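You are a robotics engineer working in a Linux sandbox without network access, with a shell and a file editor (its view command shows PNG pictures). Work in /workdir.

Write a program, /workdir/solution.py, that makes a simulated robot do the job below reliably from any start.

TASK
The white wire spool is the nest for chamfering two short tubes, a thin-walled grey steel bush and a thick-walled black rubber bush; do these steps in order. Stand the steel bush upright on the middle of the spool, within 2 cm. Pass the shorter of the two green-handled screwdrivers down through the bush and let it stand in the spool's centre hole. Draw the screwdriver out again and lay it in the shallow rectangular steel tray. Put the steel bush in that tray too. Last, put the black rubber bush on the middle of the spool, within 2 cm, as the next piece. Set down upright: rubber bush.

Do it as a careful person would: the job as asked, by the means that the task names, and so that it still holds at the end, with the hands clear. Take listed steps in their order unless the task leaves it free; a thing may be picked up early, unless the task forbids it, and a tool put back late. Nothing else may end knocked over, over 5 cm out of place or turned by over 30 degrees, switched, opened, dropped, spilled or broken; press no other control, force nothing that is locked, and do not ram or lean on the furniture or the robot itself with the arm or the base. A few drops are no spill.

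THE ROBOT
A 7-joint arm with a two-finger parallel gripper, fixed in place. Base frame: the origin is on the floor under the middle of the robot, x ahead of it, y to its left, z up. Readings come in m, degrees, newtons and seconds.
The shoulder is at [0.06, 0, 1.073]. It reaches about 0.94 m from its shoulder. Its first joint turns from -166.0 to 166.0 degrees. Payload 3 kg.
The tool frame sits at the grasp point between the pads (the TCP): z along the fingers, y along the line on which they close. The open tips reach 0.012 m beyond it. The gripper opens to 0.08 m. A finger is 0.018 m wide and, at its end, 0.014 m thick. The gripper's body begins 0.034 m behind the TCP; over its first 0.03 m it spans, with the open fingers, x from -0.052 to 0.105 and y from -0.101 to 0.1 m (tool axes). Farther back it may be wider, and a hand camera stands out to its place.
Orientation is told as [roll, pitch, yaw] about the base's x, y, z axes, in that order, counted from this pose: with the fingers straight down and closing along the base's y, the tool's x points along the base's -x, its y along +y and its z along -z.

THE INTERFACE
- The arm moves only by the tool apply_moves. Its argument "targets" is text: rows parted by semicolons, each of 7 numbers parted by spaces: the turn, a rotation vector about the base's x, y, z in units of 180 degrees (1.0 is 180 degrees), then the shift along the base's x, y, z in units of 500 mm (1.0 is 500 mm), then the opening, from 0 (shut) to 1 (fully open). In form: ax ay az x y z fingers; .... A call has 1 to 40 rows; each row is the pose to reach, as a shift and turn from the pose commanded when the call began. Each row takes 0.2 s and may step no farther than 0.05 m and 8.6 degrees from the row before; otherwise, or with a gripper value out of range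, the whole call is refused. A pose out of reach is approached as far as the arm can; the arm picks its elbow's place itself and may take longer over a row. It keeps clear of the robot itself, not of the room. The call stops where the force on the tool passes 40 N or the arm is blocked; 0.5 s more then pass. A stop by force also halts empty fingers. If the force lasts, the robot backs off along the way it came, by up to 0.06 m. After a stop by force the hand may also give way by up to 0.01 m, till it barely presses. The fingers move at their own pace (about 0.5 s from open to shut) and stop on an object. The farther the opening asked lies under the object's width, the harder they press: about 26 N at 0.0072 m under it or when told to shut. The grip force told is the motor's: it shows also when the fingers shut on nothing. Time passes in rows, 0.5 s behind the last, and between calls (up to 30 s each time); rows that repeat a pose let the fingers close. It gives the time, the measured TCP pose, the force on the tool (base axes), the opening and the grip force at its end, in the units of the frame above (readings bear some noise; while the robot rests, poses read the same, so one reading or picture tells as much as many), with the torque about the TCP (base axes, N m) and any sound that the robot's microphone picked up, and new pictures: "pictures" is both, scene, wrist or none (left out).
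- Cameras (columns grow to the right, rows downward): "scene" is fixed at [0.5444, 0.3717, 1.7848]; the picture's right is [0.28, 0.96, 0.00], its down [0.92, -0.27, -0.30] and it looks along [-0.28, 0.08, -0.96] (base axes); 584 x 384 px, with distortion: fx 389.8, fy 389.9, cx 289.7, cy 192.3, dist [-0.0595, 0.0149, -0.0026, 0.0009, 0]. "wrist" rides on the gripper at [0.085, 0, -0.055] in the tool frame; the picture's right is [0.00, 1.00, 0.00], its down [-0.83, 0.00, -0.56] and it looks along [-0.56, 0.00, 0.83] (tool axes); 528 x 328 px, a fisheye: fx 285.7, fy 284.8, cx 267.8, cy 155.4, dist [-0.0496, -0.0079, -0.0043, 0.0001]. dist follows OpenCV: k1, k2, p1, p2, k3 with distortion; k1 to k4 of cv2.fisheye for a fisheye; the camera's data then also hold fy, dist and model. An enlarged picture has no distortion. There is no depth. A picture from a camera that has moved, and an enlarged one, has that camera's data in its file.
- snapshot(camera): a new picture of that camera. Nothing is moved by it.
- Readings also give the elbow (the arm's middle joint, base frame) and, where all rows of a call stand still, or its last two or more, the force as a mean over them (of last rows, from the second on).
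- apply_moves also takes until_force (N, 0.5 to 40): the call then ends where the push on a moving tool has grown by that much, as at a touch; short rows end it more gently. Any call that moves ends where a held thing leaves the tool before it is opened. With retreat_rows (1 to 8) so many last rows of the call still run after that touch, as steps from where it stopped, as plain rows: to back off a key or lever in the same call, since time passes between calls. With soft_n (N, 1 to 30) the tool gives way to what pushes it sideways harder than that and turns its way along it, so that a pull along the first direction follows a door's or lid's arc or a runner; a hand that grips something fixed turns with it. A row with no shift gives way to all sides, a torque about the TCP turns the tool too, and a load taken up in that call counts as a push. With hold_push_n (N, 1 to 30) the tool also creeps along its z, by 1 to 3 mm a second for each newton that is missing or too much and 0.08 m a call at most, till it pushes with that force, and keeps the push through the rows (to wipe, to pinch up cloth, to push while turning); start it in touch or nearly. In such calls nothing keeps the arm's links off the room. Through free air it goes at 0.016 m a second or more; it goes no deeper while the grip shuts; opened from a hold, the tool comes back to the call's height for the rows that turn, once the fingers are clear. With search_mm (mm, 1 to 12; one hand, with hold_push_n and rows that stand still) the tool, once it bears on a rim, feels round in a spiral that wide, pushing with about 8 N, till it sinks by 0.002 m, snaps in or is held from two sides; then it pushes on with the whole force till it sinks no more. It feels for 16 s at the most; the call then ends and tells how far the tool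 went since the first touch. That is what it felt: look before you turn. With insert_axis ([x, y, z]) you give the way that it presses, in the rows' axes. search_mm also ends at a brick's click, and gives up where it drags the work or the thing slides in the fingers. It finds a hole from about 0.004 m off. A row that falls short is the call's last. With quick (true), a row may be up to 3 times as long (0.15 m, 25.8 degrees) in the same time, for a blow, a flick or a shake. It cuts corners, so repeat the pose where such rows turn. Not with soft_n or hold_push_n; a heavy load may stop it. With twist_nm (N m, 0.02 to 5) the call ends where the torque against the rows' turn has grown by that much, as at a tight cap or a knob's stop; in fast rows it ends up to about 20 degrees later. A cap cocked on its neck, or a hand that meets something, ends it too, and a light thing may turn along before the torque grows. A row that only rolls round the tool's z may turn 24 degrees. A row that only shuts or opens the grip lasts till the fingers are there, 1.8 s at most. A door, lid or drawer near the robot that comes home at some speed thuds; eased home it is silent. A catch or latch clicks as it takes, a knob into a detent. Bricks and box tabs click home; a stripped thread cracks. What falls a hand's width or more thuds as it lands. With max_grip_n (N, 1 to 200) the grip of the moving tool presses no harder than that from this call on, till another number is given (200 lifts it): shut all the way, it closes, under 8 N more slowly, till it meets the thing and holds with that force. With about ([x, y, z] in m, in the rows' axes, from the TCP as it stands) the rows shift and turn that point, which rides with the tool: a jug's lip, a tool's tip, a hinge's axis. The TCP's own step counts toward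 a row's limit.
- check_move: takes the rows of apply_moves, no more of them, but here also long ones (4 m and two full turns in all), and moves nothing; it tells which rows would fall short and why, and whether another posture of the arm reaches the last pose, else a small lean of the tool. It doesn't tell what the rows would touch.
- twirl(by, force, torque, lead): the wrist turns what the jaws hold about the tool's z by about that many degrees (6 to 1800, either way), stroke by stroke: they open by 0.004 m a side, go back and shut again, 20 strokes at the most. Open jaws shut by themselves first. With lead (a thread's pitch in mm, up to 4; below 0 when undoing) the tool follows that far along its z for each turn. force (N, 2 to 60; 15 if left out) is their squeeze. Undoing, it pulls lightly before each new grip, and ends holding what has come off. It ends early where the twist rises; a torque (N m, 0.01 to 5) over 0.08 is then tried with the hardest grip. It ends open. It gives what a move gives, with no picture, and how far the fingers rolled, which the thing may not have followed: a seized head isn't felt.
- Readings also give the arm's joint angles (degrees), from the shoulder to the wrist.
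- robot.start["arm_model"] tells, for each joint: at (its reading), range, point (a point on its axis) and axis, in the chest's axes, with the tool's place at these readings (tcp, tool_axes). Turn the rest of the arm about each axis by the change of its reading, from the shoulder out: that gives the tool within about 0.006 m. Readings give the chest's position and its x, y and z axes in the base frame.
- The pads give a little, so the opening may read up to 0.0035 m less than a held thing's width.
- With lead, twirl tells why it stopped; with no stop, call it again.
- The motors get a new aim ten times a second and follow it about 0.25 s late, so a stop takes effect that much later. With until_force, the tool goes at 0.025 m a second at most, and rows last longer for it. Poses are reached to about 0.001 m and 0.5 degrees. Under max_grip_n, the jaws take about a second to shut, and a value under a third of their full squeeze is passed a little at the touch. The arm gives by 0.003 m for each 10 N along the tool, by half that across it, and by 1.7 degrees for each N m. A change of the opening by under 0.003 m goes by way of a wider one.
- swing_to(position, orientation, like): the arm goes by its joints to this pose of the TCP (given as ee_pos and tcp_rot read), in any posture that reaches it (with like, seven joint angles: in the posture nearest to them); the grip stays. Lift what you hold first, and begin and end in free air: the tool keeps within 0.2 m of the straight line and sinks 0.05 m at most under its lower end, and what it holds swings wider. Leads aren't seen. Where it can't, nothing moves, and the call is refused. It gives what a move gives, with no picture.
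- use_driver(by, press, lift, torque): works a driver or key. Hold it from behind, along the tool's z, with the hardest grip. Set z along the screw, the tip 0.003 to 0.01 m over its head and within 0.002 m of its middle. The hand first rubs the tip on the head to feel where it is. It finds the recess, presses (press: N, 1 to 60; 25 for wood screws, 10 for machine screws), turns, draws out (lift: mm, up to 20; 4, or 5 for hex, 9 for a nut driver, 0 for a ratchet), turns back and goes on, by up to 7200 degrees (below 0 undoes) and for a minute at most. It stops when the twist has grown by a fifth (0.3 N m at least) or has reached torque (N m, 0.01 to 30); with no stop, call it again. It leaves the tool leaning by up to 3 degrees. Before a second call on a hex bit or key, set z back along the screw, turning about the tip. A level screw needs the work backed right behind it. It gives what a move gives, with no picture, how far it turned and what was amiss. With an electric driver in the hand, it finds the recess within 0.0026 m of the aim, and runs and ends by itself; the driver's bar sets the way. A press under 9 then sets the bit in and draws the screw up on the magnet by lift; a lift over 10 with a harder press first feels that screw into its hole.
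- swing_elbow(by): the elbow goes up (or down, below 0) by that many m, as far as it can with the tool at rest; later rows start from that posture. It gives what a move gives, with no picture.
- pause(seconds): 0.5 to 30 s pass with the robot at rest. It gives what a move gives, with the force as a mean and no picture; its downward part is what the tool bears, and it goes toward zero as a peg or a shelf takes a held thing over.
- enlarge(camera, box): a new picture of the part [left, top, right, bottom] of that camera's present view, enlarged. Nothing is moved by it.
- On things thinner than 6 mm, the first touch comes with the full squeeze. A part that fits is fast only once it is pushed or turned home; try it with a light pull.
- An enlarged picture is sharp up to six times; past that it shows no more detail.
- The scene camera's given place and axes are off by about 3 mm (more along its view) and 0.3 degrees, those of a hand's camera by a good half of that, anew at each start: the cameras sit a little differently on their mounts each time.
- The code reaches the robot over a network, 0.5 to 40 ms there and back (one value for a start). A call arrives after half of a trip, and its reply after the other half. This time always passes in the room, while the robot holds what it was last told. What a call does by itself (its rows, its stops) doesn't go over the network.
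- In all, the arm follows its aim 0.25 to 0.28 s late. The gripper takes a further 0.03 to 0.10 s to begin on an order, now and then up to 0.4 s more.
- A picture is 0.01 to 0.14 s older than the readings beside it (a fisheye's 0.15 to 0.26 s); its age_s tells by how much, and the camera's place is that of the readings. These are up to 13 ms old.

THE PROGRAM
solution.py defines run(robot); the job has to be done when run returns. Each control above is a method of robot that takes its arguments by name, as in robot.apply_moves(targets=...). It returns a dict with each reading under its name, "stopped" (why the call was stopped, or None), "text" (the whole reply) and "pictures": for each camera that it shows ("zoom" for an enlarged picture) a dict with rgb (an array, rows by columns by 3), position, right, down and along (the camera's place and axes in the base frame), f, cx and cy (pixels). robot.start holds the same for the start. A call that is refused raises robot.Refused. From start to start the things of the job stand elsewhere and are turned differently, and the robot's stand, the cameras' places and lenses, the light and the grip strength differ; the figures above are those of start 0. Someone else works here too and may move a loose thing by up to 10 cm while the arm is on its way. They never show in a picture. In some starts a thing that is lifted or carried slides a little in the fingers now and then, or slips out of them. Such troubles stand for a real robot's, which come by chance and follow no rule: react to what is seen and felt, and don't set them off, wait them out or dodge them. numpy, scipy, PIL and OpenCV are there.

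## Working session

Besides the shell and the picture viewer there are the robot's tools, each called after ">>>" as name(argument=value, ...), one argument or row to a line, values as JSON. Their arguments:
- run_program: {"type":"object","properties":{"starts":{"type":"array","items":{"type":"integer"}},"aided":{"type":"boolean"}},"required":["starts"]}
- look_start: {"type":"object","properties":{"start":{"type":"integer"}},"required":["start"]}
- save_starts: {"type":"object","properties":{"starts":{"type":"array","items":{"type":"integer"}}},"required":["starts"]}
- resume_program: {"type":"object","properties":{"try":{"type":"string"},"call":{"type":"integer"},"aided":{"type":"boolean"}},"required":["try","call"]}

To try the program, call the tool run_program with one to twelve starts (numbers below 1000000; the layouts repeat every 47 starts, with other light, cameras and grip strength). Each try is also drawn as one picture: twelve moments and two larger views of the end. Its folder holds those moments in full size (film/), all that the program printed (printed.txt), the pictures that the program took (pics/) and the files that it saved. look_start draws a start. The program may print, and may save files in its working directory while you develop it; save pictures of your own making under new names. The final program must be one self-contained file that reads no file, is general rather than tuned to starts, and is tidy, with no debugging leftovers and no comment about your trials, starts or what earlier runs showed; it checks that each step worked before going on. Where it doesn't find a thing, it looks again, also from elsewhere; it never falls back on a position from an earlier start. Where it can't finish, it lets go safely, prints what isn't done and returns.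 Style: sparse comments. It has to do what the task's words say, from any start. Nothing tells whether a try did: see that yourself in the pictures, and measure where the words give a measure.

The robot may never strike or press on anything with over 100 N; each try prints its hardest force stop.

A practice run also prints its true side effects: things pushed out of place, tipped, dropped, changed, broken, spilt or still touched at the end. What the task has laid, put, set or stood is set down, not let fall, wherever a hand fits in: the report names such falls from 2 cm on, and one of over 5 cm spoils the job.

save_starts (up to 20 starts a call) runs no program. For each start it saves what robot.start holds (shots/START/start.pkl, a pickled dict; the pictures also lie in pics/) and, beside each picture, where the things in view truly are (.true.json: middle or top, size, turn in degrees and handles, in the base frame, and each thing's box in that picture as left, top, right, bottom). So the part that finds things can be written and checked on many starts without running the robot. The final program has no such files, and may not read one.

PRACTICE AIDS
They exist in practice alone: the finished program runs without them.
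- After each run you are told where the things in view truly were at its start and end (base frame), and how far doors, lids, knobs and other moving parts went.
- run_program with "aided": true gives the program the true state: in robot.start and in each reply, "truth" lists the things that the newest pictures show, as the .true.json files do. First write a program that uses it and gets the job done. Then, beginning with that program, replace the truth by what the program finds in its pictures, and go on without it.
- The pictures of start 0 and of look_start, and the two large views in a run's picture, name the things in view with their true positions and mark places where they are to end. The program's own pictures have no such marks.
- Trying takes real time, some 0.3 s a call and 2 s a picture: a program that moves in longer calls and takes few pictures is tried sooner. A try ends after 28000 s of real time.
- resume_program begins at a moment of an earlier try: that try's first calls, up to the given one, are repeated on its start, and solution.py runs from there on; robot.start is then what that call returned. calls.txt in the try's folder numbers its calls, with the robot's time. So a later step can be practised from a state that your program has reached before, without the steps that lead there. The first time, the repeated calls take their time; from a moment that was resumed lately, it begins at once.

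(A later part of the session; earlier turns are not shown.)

```bash
cd /workdir && ls && wc -l src/*.py && cat build.sh && cat src/a_head.py src/b_arm.py
```

```text
base.py
build.sh
dev.py
hv.py
kin.py
lib.py
logv.py
mont.py
pics
runs
sh.py
shots
solution.py
src
start0
summ.py
summ.txt
t1.py
t2.py
t3.py
t4.py
t5.py
t6.py
tr.py
  137 src/a_head.py
  164 src/b_arm.py
  161 src/c2_driver.py
  195 src/c3_map.py
  339 src/c_vision.py
  536 src/d_job.py
   68 src/t_log.py
   59 src/t_truth.py
 1659 total
#!/bin/bash
cd /workdir
cat src/a_head.py src/b_arm.py src/c_vision.py src/c2_driver.py src/c3_map.py src/d_job.py "$@" > solution.py && python -c "import ast;ast.parse(open('solution.py').read())" && wc -l solution.py
"""Nest a steel bush on the spool, pass a screwdriver through it, clear both into the tray, nest the rubber bush."""
from collections import namedtuple
from contextlib import suppress

import cv2
import numpy as np
from scipy import ndimage, optimize
from scipy.spatial.transform import Rotation

BENCH = 0.76
SPOOL_TOP, SPOOL_RADIUS, HOLE_RADIUS = BENCH + 0.055, 0.0545, 0.010
TRAY_FLOOR, TRAY_RIM, TRAY_HALF = BENCH + 0.004, BENCH + 0.025, np.array([0.110, 0.075])

Tube = namedtuple('Tube', 'outer inner height')
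BUSHES = {'steel': Tube(0.0156, 0.0135, 0.020), 'rubber': Tube(0.0143, 0.004, 0.026)}

# Along the screwdriver, from the middle of its grip toward its tip.
BUTT, COLLAR, TIP, GRIP_RADIUS = -0.023, 0.045, 0.100, 0.010

NAMES = {'spool': 'spool', 'tray': 'tray', 'steel': 'steel bush', 'rubber': 'rubber bush', 'driver': 'short screwdriver'}
HELD_WIDTH = {'steel': (0.026, 0.035), 'rubber': (0.021, 0.032), 'driver': (0.014, 0.024)}
OPEN_WIDTH = {'steel': 0.052, 'rubber': 0.050, 'driver': 0.042}
FULL_WIDTH = 0.08

CAMERA_PLACE = np.array([0.085, 0.0, -0.055])
CAMERA_ALONG, CAMERA_DOWN = np.array([-0.562, 0.0, 0.827]), np.array([-0.827, 0.0, -0.562])
REACH = 0.98

UP = np.array([0.0, 0.0, 1.0])
HAND_DOWN = np.diag([-1.0, 1.0, -1.0])

Thing = namedtuple('Thing', 'centre axis')
Pose = namedtuple('Pose', 'p R')
Step = namedtuple('Step', 'name placings target words')


class Setback(Exception):
    """A step did not go as planned; the job looks again and goes on from what it sees."""


class Slip(Setback):
    def __init__(self, name):
        super().__init__(f'the {NAMES[name]} slipped out of the fingers')
        self.name = name


class Lost(Exception):
    """A thing of the job is nowhere to be seen."""


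def unit(v):
    return v / (np.linalg.norm(v, axis=-1, keepdims=True) + 1e-12)


def heading(degrees):
    a = np.radians(degrees)
    return np.stack([np.cos(a), np.sin(a), np.zeros_like(a)], -1)


def bearing(v):
    return np.degrees(np.arctan2(v[..., 1], v[..., 0]))


def level_distance(a, b):
    return np.linalg.norm(a[..., :2] - b[..., :2], axis=-1)


def at_height(p, z):
    return np.array([p[0], p[1], z])


def upright(thing):
    return abs(thing.axis[2]) > 0.9


def hand_axes(azimuth, tilt):
    """Tool axes with the camera toward `azimuth`, and the fingers leaning that way by `tilt`."""
    ahead, t = heading(azimuth), np.radians(tilt)
    x, z = ahead * np.cos(t) + UP * np.sin(t), ahead * np.sin(t) - UP * np.cos(t)
    return np.column_stack([x, np.cross(z, x), z])


def to_tool(pose, thing):
    return Thing(pose.R.T @ (thing.centre - pose.p), pose.R.T @ thing.axis)


def to_room(pose, thing):
    return Thing(pose.p + pose.R @ thing.centre, pose.R @ thing.axis)


def raised(pose, by):
    return Pose(pose.p + by * UP, pose.R)


def tray_distance(tray, points):
    """Signed level distance from the tray's rim, below zero inside."""
    offset = points - tray.centre
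    q = np.abs(np.stack([offset @ tray.axis, offset @ np.cross(UP, tray.axis)], -1)) - TRAY_HALF
    return np.linalg.norm(np.maximum(q, 0), axis=-1) + np.minimum(q.max(-1), 0)


def floor_under(things, point):
    if 'spool' in things and level_distance(point, things['spool'].centre) < SPOOL_RADIUS:
        return SPOOL_TOP
    return TRAY_FLOOR if 'tray' in things and tray_distance(things['tray'], point) < 0 else BENCH


def box_points(xs, ys, zs, spacing):
    ranges = [np.linspace(a, b, max(2, int(abs(b - a) / spacing) + 2)) for a, b in (xs, ys, zs)]
    return np.stack(np.meshgrid(*ranges), -1).reshape(-1, 3)


def finger_points(width):
    parts = []
    for side in (1, -1):
        y = side * (width / 2 + np.array([0, 0.014, 0.027]))
        parts += [box_points((-0.009, 0.009), y[:2], (-0.012, 0.012), 0.01),
                  box_points((-0.011, 0.011), y[1:], (-0.034, -0.022), 0.012)]
    return np.vstack(parts)


HAND_POINTS = np.vstack([
    box_points((-0.019, 0.019), (-0.103, 0.103), (-0.034, -0.036), 0.02),
    box_points((-0.031, 0.031), (-0.103, 0.103), (-0.08, -0.12), 0.04),
    box_points((-0.054, -0.03), (-0.017, 0.017), (-0.047, -0.088), 0.025),
    box_points((0.074, 0.098), (-0.014, 0.014), (-0.051, -0.088), 0.025),
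    box_points((0.104, 0.109), (-0.014, 0.014), (-0.065, -0.08), 0.03),
    box_points((-0.045, 0.045), (-0.09, 0.06), (-0.125, -0.17), 0.05)])


def body_spheres(name, thing):
    """Centres and radii of spheres that together stand for a bush or the screwdriver."""
    if name == 'driver':
        along = np.linspace(BUTT + 0.006, TIP - 0.003, 15)
        return thing.centre + along[:, None] * thing.axis, np.where(along < COLLAR - 0.004, GRIP_RADIUS, 0.003)
    tube = BUSHES[name]
    return thing.centre[None], np.array([np.hypot(tube.outer, tube.height / 2)])


class Kinematics:
    def __init__(self, start):
        model, chest = start['arm_model'], np.array(start['chest position'])
        self.zero = np.radians(model['at'])
        self.low, self.high = np.radians(model['range']).T
        self.points, self.axes = np.array(model['point']) + chest, unit(np.array(model['axis']))
        self.tcp, self.tool = np.array(model['tcp']) + chest, np.array(model['tool_axes']).T
        self.shoulder = self.points[1]
        self.skews = np.array([np.cross(np.eye(3), axis) for axis in self.axes])

    def forward(self, q):
        """Tool places, tool axes, joint points and joint axes for a batch of postures."""
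        n = len(q)
        R, shift = np.tile(np.eye(3), (n, 1, 1)), np.zeros((n, 3))
        points, axes = np.empty((n, 7, 3)), np.empty((n, 7, 3))
        for j, skew in enumerate(self.skews):
            points[:, j], axes[:, j] = R @ self.points[j] + shift, R @ self.axes[j]
            angle = (q[:, j] - self.zero[j])[:, None, None]
            R = R @ (np.eye(3) + np.sin(angle) * skew + (1 - np.cos(angle)) * (skew @ skew))
            shift = points[:, j] - R @ self.points[j]
        return R @ self.tcp + shift, R @ self.tool, points, axes

    def solve(self, poses, steps=50):
        """Elbow-up postures for the poses, and how awkward each is (infinite when out of reach)."""
        p, R = np.array([pose.p for pose in poses]), np.array([pose.R for pose in poses])
        middle, half = (self.high + self.low) / 2, (self.high - self.low) / 2
        q = np.tile(np.radians([0.0, 20, 0, 110, 0, 50, 0]), (len(p), 1))
        q[:, 0] = np.radians(bearing(p - 0.2 * R[:, :, 2] - self.shoulder))
        roll = q[:, 0] + np.radians(90 - bearing(R[:, :, 1]))
        q[:, 6] = (roll - middle[6] + np.pi) % (2 * np.pi) - np.pi + middle[6]
        for step in range(steps):
            at, turn, points, axes = self.forward(q)
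            error = np.c_[p - at, 0.3 * Rotation.from_matrix(R @ turn.transpose(0, 2, 1)).as_rotvec()]
            miss = np.linalg.norm(error, axis=1)
            error *= np.minimum(1, 0.1 / (miss + 1e-9))[:, None]
            Jt = np.concatenate([np.cross(axes, at[:, None] - points), 0.3 * axes], 2)
            J = Jt.transpose(0, 2, 1)
            inward = -0.15 * ((q - middle) / half) ** 5 * (step < steps - 10)
            rest = np.linalg.solve(J @ Jt + 6e-4 * np.eye(6), error[..., None] - J @ inward[..., None])
            q = np.clip(q + inward + (Jt @ rest)[..., 0], self.low, self.high)
        room = np.degrees(np.minimum(q - self.low, self.high - q))
        room[:, 3] = np.minimum(room[:, 3], np.degrees(q[:, 3]) - 26)
        cost = np.sum(np.maximum(0, 1 - room / 30) ** 2, 1) * 3 + 0.3 * np.abs(q[:, 2]) + 0.2 * np.abs(q[:, 4])
        return q, np.where((miss < 0.001) & (room.min(1) > 2), cost, np.inf)


def between(a, b, step=0.04, turn=7.0):
    """Evenly spaced poses on the straight way from a to b, without a."""
    spin = Rotation.from_matrix(b.R @ a.R.T).as_rotvec()
    n = int(max(np.linalg.norm(b.p - a.p) / step, np.degrees(np.linalg.norm(spin)) / turn)) + 1
    return [Pose(a.p + (b.p - a.p) * k / n, Rotation.from_rotvec(spin * k / n).as_matrix() @ a.R)
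            for k in range(1, n + 1)]


class Arm:
    def __init__(self, robot):
        self.robot, self.kinematics = robot, Kinematics(robot.start)
        self.held, self.in_hand = None, None
        self.opening = FULL_WIDTH
        self.read(robot.start)
        self.aim = self.pose

    def read(self, reply):
        R = Rotation.from_euler('xyz', reply['tcp_rot'], degrees=True).as_matrix() @ HAND_DOWN
        self.pose = Pose(np.array(reply['ee_pos'], float), R)
        self.joints, self.width = np.radians(reply['joint angles']), reply['gripper_width']

    def rows(self, poses):
        rows, last = [], np.zeros(3)
        for p, R in poses:
            turn = Rotation.from_matrix(R @ self.aim.R.T).as_rotvec()
            last = min(turn, turn - 2 * np.pi * unit(turn), key=lambda option: np.linalg.norm(option - last))
            rows.append([*last / np.pi, *(p - self.aim.p) / 0.5, self.opening / FULL_WIDTH])
        return ';'.join(' '.join(f'{value:.5f}' for value in row) for row in rows)

    def can_follow(self, poses):
        stride = len(poses) // 36 + 1
        try:
            reply = self.robot.check_move(targets=self.rows(poses[:-1:stride] + poses[-1:]))
        except self.robot.Refused:
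            return False
        return 'fall short' not in reply['text']

    def follow(self, poses, **options):
        """Go through the poses; False where something stopped the arm."""
        for first in range(0, len(poses), 24):
            part = poses[first:first + 24]
            reply = self.robot.apply_moves(targets=self.rows(part), **options)
            self.read(reply)
            self.aim = self.pose if reply['stopped'] else part[-1]
            self.check_hold()
            if reply['stopped']:
                return False
        return True

    def check_hold(self):
        if self.held and self.width < HELD_WIDTH[self.held][0] - 0.006:
            name, self.held = self.held, None
            raise Slip(name)

    def go(self, poses):
        if not self.follow(poses + poses[-1:]):
            raise Setback('the arm was stopped on its way')

    def move(self, pose, step=0.03):
        self.go(between(self.aim, pose, step))

    def settle(self, pose):
        """Move to the pose and take out what the arm falls short of it."""
        self.move(pose, 0.015)
        for _ in range(3):
            if np.linalg.norm(self.pose.p - pose.p) < 0.0008:
                break
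            self.aim = Pose(self.pose.p, self.aim.R)
            self.move(pose, 0.002)

    def lower(self, z, slow_from, force=3.0):
        """Go straight down to the height z, more slowly near the end; True where a touch ended it."""
        near, end = (Pose(at_height(self.aim.p, min(height, self.aim.p[2])), self.aim.R) for height in (slow_from, z))
        return not (self.follow(between(self.aim, near, 0.005), until_force=force)
                    and self.follow(between(near, end, 0.002), until_force=force))

    def rise(self, by, step=0.012):
        self.move(raised(self.aim, by), step)

    def swing(self, pose, joints):
        angles = Rotation.from_matrix(pose.R @ HAND_DOWN).as_euler('xyz', degrees=True)
        try:
            reply = self.robot.swing_to(position=pose.p.tolist(), orientation=angles.tolist(),
                                        like=np.degrees(joints).tolist())
        except self.robot.Refused:
            return False
        self.read(reply)
        self.aim = self.pose
        self.check_hold()
        return not reply['stopped']

    def open(self, width):
        self.held = None
        for self.opening in np.linspace(self.width, width, 3)[1:].clip(0, FULL_WIDTH):
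            self.follow([self.aim] * 2)

    def grip(self, name, thing):
        self.opening = 0.0
        self.follow([self.aim] * 4)
        low, high = HELD_WIDTH[name]
        if not low < self.width < high:
            self.open(OPEN_WIDTH[name])
            raise Setback(f'the fingers did not get the {NAMES[name]}')
        centre, axis = to_tool(self.pose, thing)
        self.held, self.in_hand = name, Thing(centre * [1, 0, 1], unit(axis * [1, 0, 1]))

    def wait(self, seconds):
        self.read(self.robot.pause(seconds=seconds))
        self.check_hold()

    def spheres(self, joints=None):
        """Centres and radii of spheres that cover the arm's links."""
        _, _, points, axes = self.kinematics.forward((self.joints if joints is None else joints)[None])
        chain = [self.kinematics.shoulder - 0.3 * UP, *points[0, [1, 3, 5, 6]], points[0, 6] + 0.05 * axes[0, 6]]
        centres = np.vstack([np.linspace(a, b, 8) for a, b in zip(chain, chain[1:])])
        return centres, np.repeat([0.11, 0.12, 0.125, 0.08, 0.06], 8)
```

```bash
cd /workdir && cat src/c_vision.py src/c2_driver.py
```

```text
def sample(image, uv):
    """Bilinear values of the image at the pixels uv; zero outside it."""
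    flat = uv.reshape(-1, 2).astype(np.float32)
    padded = np.pad(flat, ((0, -len(flat) % 1024), (0, 0))).reshape(-1, 1024, 2)
    values = cv2.remap(image, padded, None, cv2.INTER_LINEAR)
    return values.reshape(-1, *image.shape[2:])[:len(flat)].reshape(uv.shape[:-1] + image.shape[2:])


def disc(radius):
    size = 2 * int(round(radius)) + 1
    return cv2.getStructuringElement(cv2.MORPH_ELLIPSE, (size, size))


def edge_field(image, sigma):
    """Edge direction as a doubled angle, of length near one on the crest of a clear edge."""
    smooth = cv2.GaussianBlur(image, (0, 0), sigma)
    gx, gy = (cv2.Sobel(smooth, cv2.CV_32F, *order) / 8 for order in ((1, 0), (0, 1)))
    xx, yy, xy = (gx * gx).mean(2), (gy * gy).mean(2), (gx * gy).mean(2)
    size = 2 * int(sigma + 0.8) + 1
    norm = cv2.dilate(xx + yy, np.ones((size, size), np.uint8)) + (0.045 / (sigma + 0.7)) ** 2
    return np.dstack([(xx - yy) / norm, 2 * xy / norm]).astype(np.float32)


class View:
    """One picture, with its camera's model and the part of it that the robot does not cover."""

    def __init__(self, camera, picture):
        self.camera = camera
        self.rgb = picture['rgb'].astype(np.float32)
        self.eye = np.array(picture['position'], float)
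        self.axes = Rotation.from_matrix(np.column_stack([picture['right'], picture['down'], picture['along']])).as_matrix()
        self.focal = np.array([picture['f'], picture.get('fy', picture['f'])])
        self.middle = np.array([picture['cx'], picture['cy']])
        self.dist, self.fisheye = picture.get('dist'), picture.get('model') == 'fisheye'
        self.log = np.log(self.rgb + 12)
        self.shade = cv2.GaussianBlur(self.log.mean(2), (0, 0), 0.7)
        self.clear = np.zeros(self.shade.shape, np.float32)
        self.clear[1:-1, 1:-1] = 1
        if self.fisheye:
            rows, columns = np.indices(self.shade.shape)
            self.clear[np.hypot(columns - self.middle[0], rows - self.middle[1]) > 0.96 * self.focal[0]] = 0
        self.fields = {}

    def bend(self, xy):
        if self.dist is None:
            return xy
        d, r2 = self.dist, np.sum(xy * xy, -1, keepdims=True)
        if self.fisheye:
            angle = np.arctan(np.sqrt(r2))
            a2 = angle * angle
            return xy * angle * (1 + a2 * (d[0] + a2 * (d[1] + a2 * (d[2] + a2 * d[3])))) / np.sqrt(r2 + 1e-18)
        r2 = np.minimum(r2, 2.0)
        skew = np.array([d[3], d[2]])
        return xy * (1 + r2 * (d[0] + r2 * (d[1] + r2 * d[4])) + 2 * (xy @ skew)[..., None]) + r2 * skew

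    def project(self, points):
        local = (points - self.eye) @ self.axes
        return self.bend(local[..., :2] / np.maximum(local[..., 2:], 1e-4)) * self.focal + self.middle

    def rays(self, uv):
        goal = (uv - self.middle) / self.focal
        xy = goal.copy()
        for _ in range(25):
            xy += goal - self.bend(xy)
        return unit(np.concatenate([xy, np.ones_like(xy[..., :1])], -1)) @ self.axes.T

    def on_level(self, uv, z):
        rays = self.rays(uv)
        return self.eye + rays * (z - self.eye[2]) / np.minimum(rays[..., 2:], -1e-3)

    def pixel_size(self, point):
        return np.linalg.norm(point - self.eye) / self.focal[0]

    def sees(self, points):
        return sample(self.clear, self.project(points)) > 0.99

    def cover(self, points):
        """Mark the convex body spanned by the points as blocking the view."""
        ahead = points[(points - self.eye) @ self.axes[:, 2] > 0.01]
        if len(ahead) > 2:
            corners = self.project(ahead).clip(-3000, 3000).round().astype(np.int32)
            cv2.fillConvexPoly(self.clear, cv2.convexHull(corners), 0)

    def cover_spheres(self, centres, radii):
        for centre, radius in zip(centres, radii):
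            self.cover(centre + radius * BALL)

    def edges(self, sigma):
        sigma = max(0.7, round(sigma * 2) / 2)
        if sigma not in self.fields:
            self.fields[sigma] = edge_field(self.log, sigma)
        return self.fields[sigma]

    def fit(self, points, steps, sigma):
        """How well edges run along the short segments (points, steps), and the share of them in view."""
        uv = self.project(points)
        along = (self.project(points + 0.1 * steps) - uv) * 10
        length = np.linalg.norm(along, axis=-1) + 1e-9
        x, y = along[..., 0] / length, along[..., 1] / length
        field, weight = sample(self.edges(sigma), uv), length * sample(self.clear, uv)
        match = field[..., 0] * (y * y - x * x) - field[..., 1] * 2 * x * y
        seen = weight.sum(-1) / length.sum(-1)
        return (match * weight).sum(-1) / length.sum(-1) / np.maximum(seen, 0.6), seen

    def tone(self, points, quantile=0.5):
        """Log brightness at the visible ones of the points."""
        values = sample(self.shade, self.project(points))[self.sees(points)]
        return np.quantile(values, quantile) if len(values) else np.nan


BALL = unit(box_points((-1, 1), (-1, 1), (-1, 1), 0.9))


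class TopView:
    """A square of one level, as a view shows it, resampled on a grid."""

    def __init__(self, view, centre, half, cell):
        ticks = np.arange(-half, half, cell)
        self.cell = cell
        self.points = centre + np.stack([*np.meshgrid(ticks, ticks), np.zeros((len(ticks),) * 2)], -1)
        uv = view.project(self.points)
        coarse = 0.4 * cell / view.pixel_size(centre)
        self.log = sample(cv2.GaussianBlur(view.log, (0, 0), coarse) if coarse > 0.6 else view.log, uv)
        self.clear = ndimage.binary_erosion(sample(view.clear, uv) > 0.99, iterations=2)
        self.field = edge_field(self.log, 1.0) * self.clear[..., None]

    def response(self, offsets, steps):
        """At each cell, how well edges run along an outline that is laid there."""
        cells = np.round(offsets[:, :2] / self.cell).astype(int)
        reach = np.abs(cells).max()
        kernel = np.zeros((2 * reach + 1, 2 * reach + 1, 2), np.float32)
        x, y = unit(steps)[:, :2].T
        np.add.at(kernel, (cells[:, 1] + reach, cells[:, 0] + reach), np.c_[y * y - x * x, -2 * x * y] / len(x))
        return sum(cv2.filter2D(self.field[..., k], -1, kernel[..., k], borderType=cv2.BORDER_CONSTANT) for k in (0, 1))

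    def blur(self, image, size):
        weight = self.clear.astype(np.float32)
        total, share = (cv2.GaussianBlur(a, (0, 0), size / self.cell) for a in (image * weight, weight))
        return total / (share + 1e-3)

    def peaks(self, score, count, apart):
        top = (score == ndimage.maximum_filter(score, int(apart / self.cell) | 1)) & (score > 0)
        rows, columns = np.nonzero(top)
        order = np.argsort(-score[top])[:count]
        return rows[order], columns[order]


def circle(radius, count=48):
    """Points on a level circle about the origin, and the steps between them."""
    angles = np.arange(count) * 360 / count
    return radius * heading(angles), radius * 2 * np.pi / count * heading(angles + 90)


def climb(score, start, steps, rounds):
    """Pattern search: `score` rates a batch of parameter rows."""
    moves = np.stack(np.meshgrid(*[[0, -1, 1]] * len(start)), -1).reshape(-1, len(start)) * np.array(steps)
    best = np.array(start, float)
    for k in range(rounds):
        for _ in range(6):
            i = np.argmax(score(best + moves / 2 ** k))
            best += moves[i] / 2 ** k
            if i == 0:
                break
    return best


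def spool_fit(view, centres, sigma):
    (rim, rim_steps), (hole, hole_steps) = circle(SPOOL_RADIUS, 64), circle(HOLE_RADIUS, 16)
    outer, seen = view.fit(centres[:, None] + rim, rim_steps, sigma)
    return outer + 0.15 * view.fit(centres[:, None] + hole, hole_steps, sigma)[0], seen


def spool_score(view, centre):
    """Edges at the rim, an even bright face, and something dark at its middle."""
    edges, seen = spool_fit(view, centre[None], 1.0)
    face = centre + np.vstack([circle(radius)[0] for radius in (0.04, 0.047)])
    middle = centre + np.vstack([circle(radius, 16)[0] for radius in (0.003, 0.007, 0.012)])
    uneven = view.tone(face, 0.8) - view.tone(face, 0.3)
    dark = np.nan_to_num(view.tone(face) - view.tone(middle, 0.15), nan=0.4)
    return np.nan_to_num(edges[0] + min(dark, 0.6) - 0.6 - max(0, uneven - 0.25)) if seen[0] > 0.4 else 0.0


def find_spool(view, centre, half):
    top = TopView(view, at_height(centre, SPOOL_TOP), half + SPOOL_RADIUS + 0.02, 0.003)
    found = []
    for point in top.points[top.peaks(top.response(*circle(SPOOL_RADIUS, 120)), 6, 0.03)]:
        for step, rounds in ((0.002, 2), (0.0007, 3)):
            sigma = step / view.pixel_size(point)
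            xy = climb(lambda x: spool_fit(view, np.c_[x, [SPOOL_TOP] * len(x)], sigma)[0], point[:2], [step] * 2, rounds)
            point = at_height(xy, SPOOL_TOP)
        found.append((spool_score(view, point), Thing(point, UP)))
    return sorted(found, key=lambda item: -item[0])


def tray_outline(angles, inset=0.0):
    long, short = TRAY_HALF - inset
    along, across = np.linspace(0.018 - long, long - 0.018, 40), np.linspace(0.018 - short, short - 0.018, 26)
    points = np.vstack([np.c_[along, np.full(40, side * short)] for side in (1, -1)]
                       + [np.c_[np.full(26, side * long), across] for side in (1, -1)])
    steps = np.repeat([[-0.005, 0], [0.005, 0], [0, 0.005], [0, -0.005]], [40, 40, 26, 26], 0)
    frame = np.stack([heading(angles), heading(angles + 90)], -2)
    return points @ frame, steps @ frame


def tray_fit(view, x, gap, least_seen=0.6):
    """How much darker it is just inside the silhouette than just outside, for rows of (x, y, bearing)."""
    (rim, steps), (base, _) = tray_outline(x[:, 2], 0.001), tray_outline(x[:, 2], 0.006)
    rim, base = (part + np.c_[x[:, :2], [z] * len(x)][:, None] for part, z in ((rim, TRAY_RIM), (base, BENCH + 0.002)))
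    outward = unit(np.cross(steps, UP))
    sight = view.eye - base
    facing = np.sum(sight * outward, -1) > 0.22 * sight[..., 2]
    edge = np.where(facing[..., None], base, rim)
    outside, inside = (view.project(edge + side * gap * outward) for side in (1, -1))
    seen = np.minimum(sample(view.clear, outside), sample(view.clear, inside))
    contrast = np.tanh((sample(view.shade, outside) - sample(view.shade, inside)) / 0.5)
    return (contrast * seen).mean(1) / np.maximum(seen.mean(1), least_seen)


def find_tray(view, centre, half):
    top = TopView(view, at_height(centre, TRAY_RIM - 0.005), half + 0.15, 0.005)
    angles = np.arange(0.0, 180, 4)
    responses = np.array([top.response(*outline) for outline in zip(*tray_outline(angles, 0.002))])
    rows, columns = top.peaks(responses.max(0), 6, 0.02)
    found = []
    for point, angle in zip(top.points[rows, columns], angles[responses.argmax(0)[rows, columns]]):
        x = [*point[:2], angle]
        for gap in (0.009, 0.005, max(0.0025, 1.2 * view.pixel_size(point))):
            x = climb(lambda batch: tray_fit(view, batch, gap), x, [gap / 2, gap / 2, 250 * gap], 2)
        edges = view.fit(tray_outline(x[2], 0.001)[0] + at_height(x, TRAY_RIM), tray_outline(x[2])[1], 1.0)[0]
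        found.append((tray_fit(view, x[None], gap)[0] + 0.3 * edges, Thing(at_height(x, TRAY_RIM), heading(x[2]))))
    return sorted(found, key=lambda item: -item[0])


def find_bench_edge(view, shoulder):
    """The bench's near edge, as a point on it and the way inward: the longest step from dark to bright."""
    def steps(angles, distances):
        inward, along = heading(angles)[:, None, None], heading(angles + 90)[:, None, None]
        points = at_height(shoulder, BENCH) + distances[:, None, None] * inward + np.arange(-0.7, 0.7, 0.01)[:, None] * along
        uv = view.project(points)
        shade, seen = sample(view.shade, uv), sample(view.clear, uv)
        return (np.tanh((shade[:, 3:] - shade[:, :-3]) / 0.15) * seen[:, 3:] * seen[:, :-3]).sum(2)

    angles, distances = np.arange(-180.0, 180, 1.5), np.arange(0.12, 0.65, 0.005)
    for _ in range(2):
        score = steps(angles, distances)
        i, j = np.unravel_index(np.argmax(score), score.shape)
        angles, i = angles[i] + np.linspace(-1.5, 1.5, 13), 6
    return Thing(at_height(shoulder, BENCH) + (distances[j] + 0.0075) * heading(angles[i]), heading(angles[i]))


def bush_outline(tube, centres, axes, eye):
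    """Segments of the silhouette, of the near face's bore, and of its rim, for a batch of poses."""
    sight = eye - centres
    axes = axes * np.where(np.sum(sight * axes, -1, keepdims=True) < 0, -1, 1)
    radial = sight - np.sum(sight * axes, -1, keepdims=True) * axes
    limb = np.arccos(np.minimum(1, tube.outer / (np.linalg.norm(radial, axis=-1, keepdims=True) + 1e-9)))
    a, u = axes[:, None], unit(radial)[:, None]
    w = np.cross(a, u)
    face = centres[:, None] + a * tube.height / 2

    def arc(centre, radius, start, end, count):
        span = (end - start) / count + 0 * limb
        angle = (start + span * (np.arange(count) + 0.5))[..., None]
        return (centre + radius * (np.cos(angle) * u + np.sin(angle) * w),
                radius * span[..., None] * (np.cos(angle) * w - np.sin(angle) * u))

    parts = [arc(face, tube.outer, limb, 2 * np.pi - limb, 18), arc(face - a * tube.height, tube.outer, -limb, limb, 14)]
    drop = a * tube.height * ((np.arange(5) + 0.5) / 5)[:, None]
    for angle in (limb[..., None], -limb[..., None]):
        side = face + tube.outer * (np.cos(angle) * u + np.sin(angle) * w) - drop
        parts.append((side, np.broadcast_to(a * tube.height / 5, side.shape)))
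    silhouette = [np.concatenate(part, 1) for part in zip(*parts)]
    return silhouette, arc(face, tube.inner, 0, 2 * np.pi, 24), arc(face, tube.outer, -limb, limb, 12)


def bush_fit(view, name, centres, axes, sigma):
    silhouette, bore, rim = bush_outline(BUSHES[name], centres, axes, view.eye)
    outer, seen = view.fit(*silhouette, sigma)
    share = 0.4 if name == 'steel' else 0.2
    inner = 0.75 * view.fit(*bore, sigma)[0] + 0.25 * view.fit(*rim, sigma)[0]
    return (1 - share) * outer + share * inner, seen


def resting_bush(name, x, floor):
    """Centres and axes for rows of (x, y) standing, or of (x, y, bearing) lying."""
    tube = BUSHES[name]
    if x.shape[1] == 2:
        return np.c_[x, [floor + tube.height / 2] * len(x)], np.tile(UP, (len(x), 1))
    return np.c_[x[:, :2], [floor + tube.outer] * len(x)], heading(x[:, 2])


def fit_bush(view, name, point, floor, lying):
    size = view.pixel_size(point)
    ticks = np.linspace(-0.009, 0.009, 7)
    grid = np.meshgrid(point[0] + ticks, point[1] + ticks, *[np.arange(0, 180, 20.0)] * lying)
    x = np.stack(grid, -1).reshape(-1, 2 + lying)
    x = x[np.argmax(bush_fit(view, name, *resting_bush(name, x, floor), 0.0018 / size)[0])]
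    for step, rounds in ((0.0015, 2), (0.0005, 2)):
        x = climb(lambda batch: bush_fit(view, name, *resting_bush(name, batch, floor), step / size)[0],
                  x, [step, step, 5000 * step][:len(x)], rounds)
    centres, axes = resting_bush(name, x[None], floor)
    return Thing(centres[0], axes[0])


def bush_features(view, name, thing):
    tube = BUSHES[name]
    sigma = 0.0006 / view.pixel_size(thing.centre)
    silhouette, bore, rim = bush_outline(tube, thing.centre[None], thing.axis[None], view.eye)
    outline = silhouette[0][0] - thing.centre
    around = view.tone(thing.centre + np.vstack([1.5 * outline, 1.9 * outline]), 0.6)
    inside = thing.centre + np.vstack([k * outline for k in (0.2, 0.45, 0.65, 0.85)])
    busy = np.linalg.norm(sample(view.edges(2 * sigma), view.project(thing.centre + np.vstack([1.6 * outline, 2.1 * outline]))), axis=-1)
    return [view.fit(*silhouette, sigma)[0][0], view.fit(*bore, sigma)[0][0], view.fit(*rim, sigma)[0][0],
            view.tone(inside, 0.1) - around, view.tone(inside, 0.5) - around, view.tone(inside, 0.9) - around, busy.mean()]


def bush_score(view, name, thing):
    f = bush_features(view, name, thing)
    return np.nan_to_num(0.6 * f[0] + 0.3 * f[1] + 0.1 * f[2] - 0.3 * max(0, f[3] + 0.8)) - 0.04 * (not upright(thing))


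def best_bush(view, point, floor):
    """The bush, standing or lying, that best explains what shows at the point: score, name and pose."""
    fits = [(name, fit_bush(view, name, point, floor, lying)) for name in BUSHES for lying in (False, True)]
    return max(((bush_score(view, name, thing), name, thing) for name, thing in fits), key=lambda fit: fit[0])


def bush_spots(view, centre, half, floor, count, allowed):
    """Places on one level where something small stands out."""
    top = TopView(view, at_height(centre, floor + 0.015), half + 0.04, 0.002)
    shade = top.log.mean(2)
    dark = np.clip(top.blur(shade, 0.025) - top.blur(shade, 0.007), -0.2, 0.4)
    strength = np.linalg.norm(top.field, axis=2)
    alone = top.blur(strength, 0.012) - top.blur(strength, 0.035)
    score = (top.response(*circle(0.015)) + dark + 1.5 * alone) * top.clear * allowed(top.points)
    cells = top.peaks(score * (level_distance(top.points, centre) < half), count, 0.025)
    return [(value, point, floor) for value, point in zip(score[cells], top.points[cells])]


# The handle as a chain of spheres: place along the axis, radius.
HANDLE_KNOTS = np.array([(-0.0175, 0.0055), (-0.0135, 0.0098), (0.0130, 0.0100), (0.0200, 0.0079), (0.0265, 0.0067),
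                         (0.0310, 0.0080), (0.0360, 0.0094), (0.0395, 0.0058)])
HANDLE_ALONG = np.linspace(HANDLE_KNOTS[0, 0], HANDLE_KNOTS[-1, 0], 30)
HANDLE_RADII = np.interp(HANDLE_ALONG, *HANDLE_KNOTS.T)
BLADE = 0.011

Blob = namedtuple('Blob', 'view rays whole')


def greenness(view):
    """How green each pixel is, and the level from which it counts as part of a green handle."""
    smooth = cv2.GaussianBlur(view.rgb, (0, 0), 0.6)
    green = (smooth[..., 1] - smooth[..., [0, 2]].max(-1)) / (smooth[..., 1] + 6)
    return green, np.maximum(0.15, 0.44 * cv2.dilate(cv2.GaussianBlur(green, (0, 0), 1.2), disc(18)))


def green_blobs(view, point):
    """Vividly green patches about as far away as the point, each as the rays through its outline."""
    green, level = (cv2.resize(image, None, fx=2, fy=2) for image in greenness(view))
    mask = cv2.morphologyEx((green > level).astype(np.uint8), cv2.MORPH_CLOSE, disc(min(14, 2 + 0.008 / view.pixel_size(point))))
    labels, _ = ndimage.label(mask)
    clear = cv2.erode(view.clear, disc(1))
    blobs = []
    for label in np.unique(labels[(green > 0.27) & (mask > 0)]):
        outline = cv2.findContours((labels == label).astype(np.uint8), cv2.RETR_EXTERNAL, cv2.CHAIN_APPROX_NONE)[0][0]
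        uv = outline[::len(outline) // 120 + 1, 0] / 2 - 0.25
        seen = sample(clear, uv) > 0.99
        if seen.sum() > 30 and len(outline) * view.pixel_size(point) > 0.08 and np.mean(green[labels == label] > 0.27) > 0.1:
            blobs.append(Blob(view, view.rays(uv[seen]), seen.mean()))
    return blobs


def handle_gaps(blob, thing):
    """By how much each ray of the outline misses the handle's surface."""
    offsets = thing.centre + HANDLE_ALONG[:, None] * thing.axis - blob.view.eye
    misses = np.sqrt(np.maximum(np.sum(offsets ** 2, 1) - (blob.rays @ offsets.T) ** 2, 0))
    return (misses - HANDLE_RADII).min(1)


def shaft_shows(view, thing):
    """How well edges run along the two sides of the screwdriver's shaft."""
    along = thing.centre + np.linspace(COLLAR + 0.005, TIP - BLADE, 20)[:, None] * thing.axis
    side = unit(np.cross(thing.axis, thing.centre - view.eye))
    half = max(0.002, 1.1 * view.pixel_size(thing.centre))
    lines = [np.vstack([along + (shift + k) * side for k in (half, -half)]) for shift in np.linspace(-0.003, 0.003, 13)]
    return view.fit(np.array(lines), 0.002 * thing.axis, 0.7)[0].max()


def fit_handle(blobs, model, start, slack=np.inf):
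    """The pose `model(x)` that best explains the blobs, with x held near `start` by `slack`, and its score."""
    def gaps(x):
        return np.concatenate([handle_gaps(blob, model(start + x)) for blob in blobs]) / tolerance

    def residuals(x):
        misfit = gaps(x)
        return np.r_[misfit / (1 + misfit ** 2) ** 0.3, x / slack]

    tolerance = 0.0007 + 0.25 * blobs[0].view.pixel_size(model(start).centre)
    x = optimize.least_squares(residuals, 0 * start, x_scale='jac', max_nfev=30).x
    thing, score = model(start + x), np.mean(1 / (1 + (gaps(x) / 1.5) ** 2))
    for blob in blobs:
        sights = unit(thing.centre + HANDLE_ALONG[:, None] * thing.axis - blob.view.eye)
        reached = np.arccos(np.minimum(1, (blob.rays @ sights.T).max(0))) * np.linalg.norm(thing.centre - blob.view.eye)
        score -= 0.5 * np.mean((reached > 0.014) & blob.view.sees(blob.view.eye + sights)) / len(blobs)
    return score + 0.1 * np.mean([shaft_shows(blob.view, thing) for blob in blobs]), thing


def blob_points(blob, z):
    return blob.view.eye + blob.rays * (z - blob.view.eye[2]) / np.minimum(blob.rays[:, 2:], -1e-3)


def lying_driver(blob, floor):
    def model(x):
        return Thing(at_height(x, floor + GRIP_RADIUS), heading(100 * x[2]))

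    points = blob_points(blob, floor + GRIP_RADIUS)
    middle = points.mean(0)
    way = bearing(np.linalg.svd(points - middle, full_matrices=False)[2][0])
    starts = [np.r_[(middle - 0.011 * heading(angle))[:2], angle / 100] for angle in (way, way + 180)]
    return max((fit_handle([blob], model, start) for start in starts), key=lambda fit: fit[0])


def standing_driver(blob, spool):
    def model(x):
        tip = at_height(x, BENCH)
        axis = unit(tip - at_height(x[2:], SPOOL_TOP))
        return Thing(tip - TIP * axis, axis)

    return fit_handle([blob], model, np.tile(spool.centre[:2], 2), 0.002)


def leaning_driver(blobs):
    """The screwdriver in any pose, from its blobs in two views."""
    def model(x):
        return Thing(x[:3], unit(x[3:]))

    across = [np.eye(3) - np.outer(*[unit(blob.rays.mean(0))] * 2) for blob in blobs]
    middle = np.linalg.lstsq(sum(across), sum(a @ blob.view.eye for a, blob in zip(across, blobs)), rcond=None)[0]
    axes = [UP, -UP, *heading(np.arange(0, 360, 60))]
    return max((fit_handle(blobs, model, np.r_[middle - 0.011 * axis, axis], 1.0) for axis in axes), key=lambda fit: fit[0])


def run_end(evidence):
    """Index at which a run of positive evidence, begun at the first entry, is most likely over."""
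    return np.argmax(np.cumsum(np.clip(evidence, -1, 1)))


def handle_end(view, thing):
    """How far toward the tip the green handle shows."""
    along = np.arange(0, 0.07, 0.0005)
    side = unit(np.cross(thing.axis, thing.centre - view.eye))
    strip = thing.centre + along[:, None, None] * thing.axis + np.arange(-0.014, 0.014, 0.0005)[:, None] * side
    thick = (sample(np.subtract(*greenness(view)), view.project(strip)) > 0).sum(1) * 0.0005
    return along[run_end((thick - 0.006) / 0.004)]


def held_driver(view, pose, in_hand):
    """The screwdriver's pose in the tool frame, from where its butt, collar and tip show."""
    thing, step = to_room(pose, in_hand), 0.0003
    along, across = np.arange(-0.05, 0.135, step), np.arange(-0.016, 0.0161, step)
    strip = thing.centre + along[:, None, None] * thing.axis + across[:, None] * pose.R[:, 1]
    uv, seen = view.project(strip), view.sees(strip[:, len(across) // 2])
    green = sample(np.subtract(*greenness(view)), uv) > 0
    thick = green.sum(1) * step
    if thick.sum() * step < 0.0004:
        return in_hand
    middle = int(np.average(np.arange(len(along)), weights=thick))
    ends = [middle - run_end((thick[middle::-1] - 0.006) / 0.004), middle + run_end((thick[middle:] - 0.006) / 0.004)]
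    marks = [(i, station) for i, station in zip(ends, (BUTT + 0.0005, COLLAR)) if seen[max(0, i - 6):i + 6].all()]
    side = np.average(across, weights=green.sum(0))

    # The shaft differs from what lies on both sides of it.
    shade = ndimage.uniform_filter(sample(view.shade, uv), 3)[ends[1] + 10:]
    left, right = (shade - np.roll(shade, shift, 1) for shift in (14, -14))
    stands_out = np.where(left * right > 0, np.minimum(np.abs(left), np.abs(right)), 0)
    near = np.abs(across - side) < 0.005
    column = np.argmax(ndimage.uniform_filter1d(stands_out[40:110].mean(0), 7) * near)
    profile = stands_out[:, max(0, column - 4):column + 5].max(1)
    end = ends[1] + 10 + run_end(profile / 0.12 - 1)
    choices = [[]]
    if end > ends[1] + 70 and end + 8 < len(along) and seen[end + 8]:
        choices += [[(end, TIP - 0.0005)], [(end, TIP - BLADE)]]

    eye = pose.R.T @ (view.eye - pose.p)
    angle = np.arctan2(in_hand.axis[2], in_hand.axis[0])

    def model(x):
        axis = np.array([np.cos(angle + x[2]), (across[column] - side) / 0.07 * (len(choices) > 1), np.sin(angle + x[2])])
        return Thing(in_hand.centre + [x[0], side, x[1]], unit(axis + [0, in_hand.axis[1], 0]))

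    def residuals(x, marks):
        centre, axis = model(x)
        sights = [(unit(in_hand.centre + along[i] * in_hand.axis - eye), centre + station * axis - eye) for i, station in marks]
        return np.r_[[np.cross(*pair)[1] / 0.0006 for pair in sights], x / [0.004, 0.004, 0.12]]

    fits = [optimize.least_squares(residuals, np.zeros(3), args=(marks + more,), x_scale=[1, 1, 20]) for more in choices]
    best = np.argmin([fit.cost + doubt for fit, doubt in zip(fits, (6.0, 0.0, 1.0))])
    return model(fits[best].x)
```

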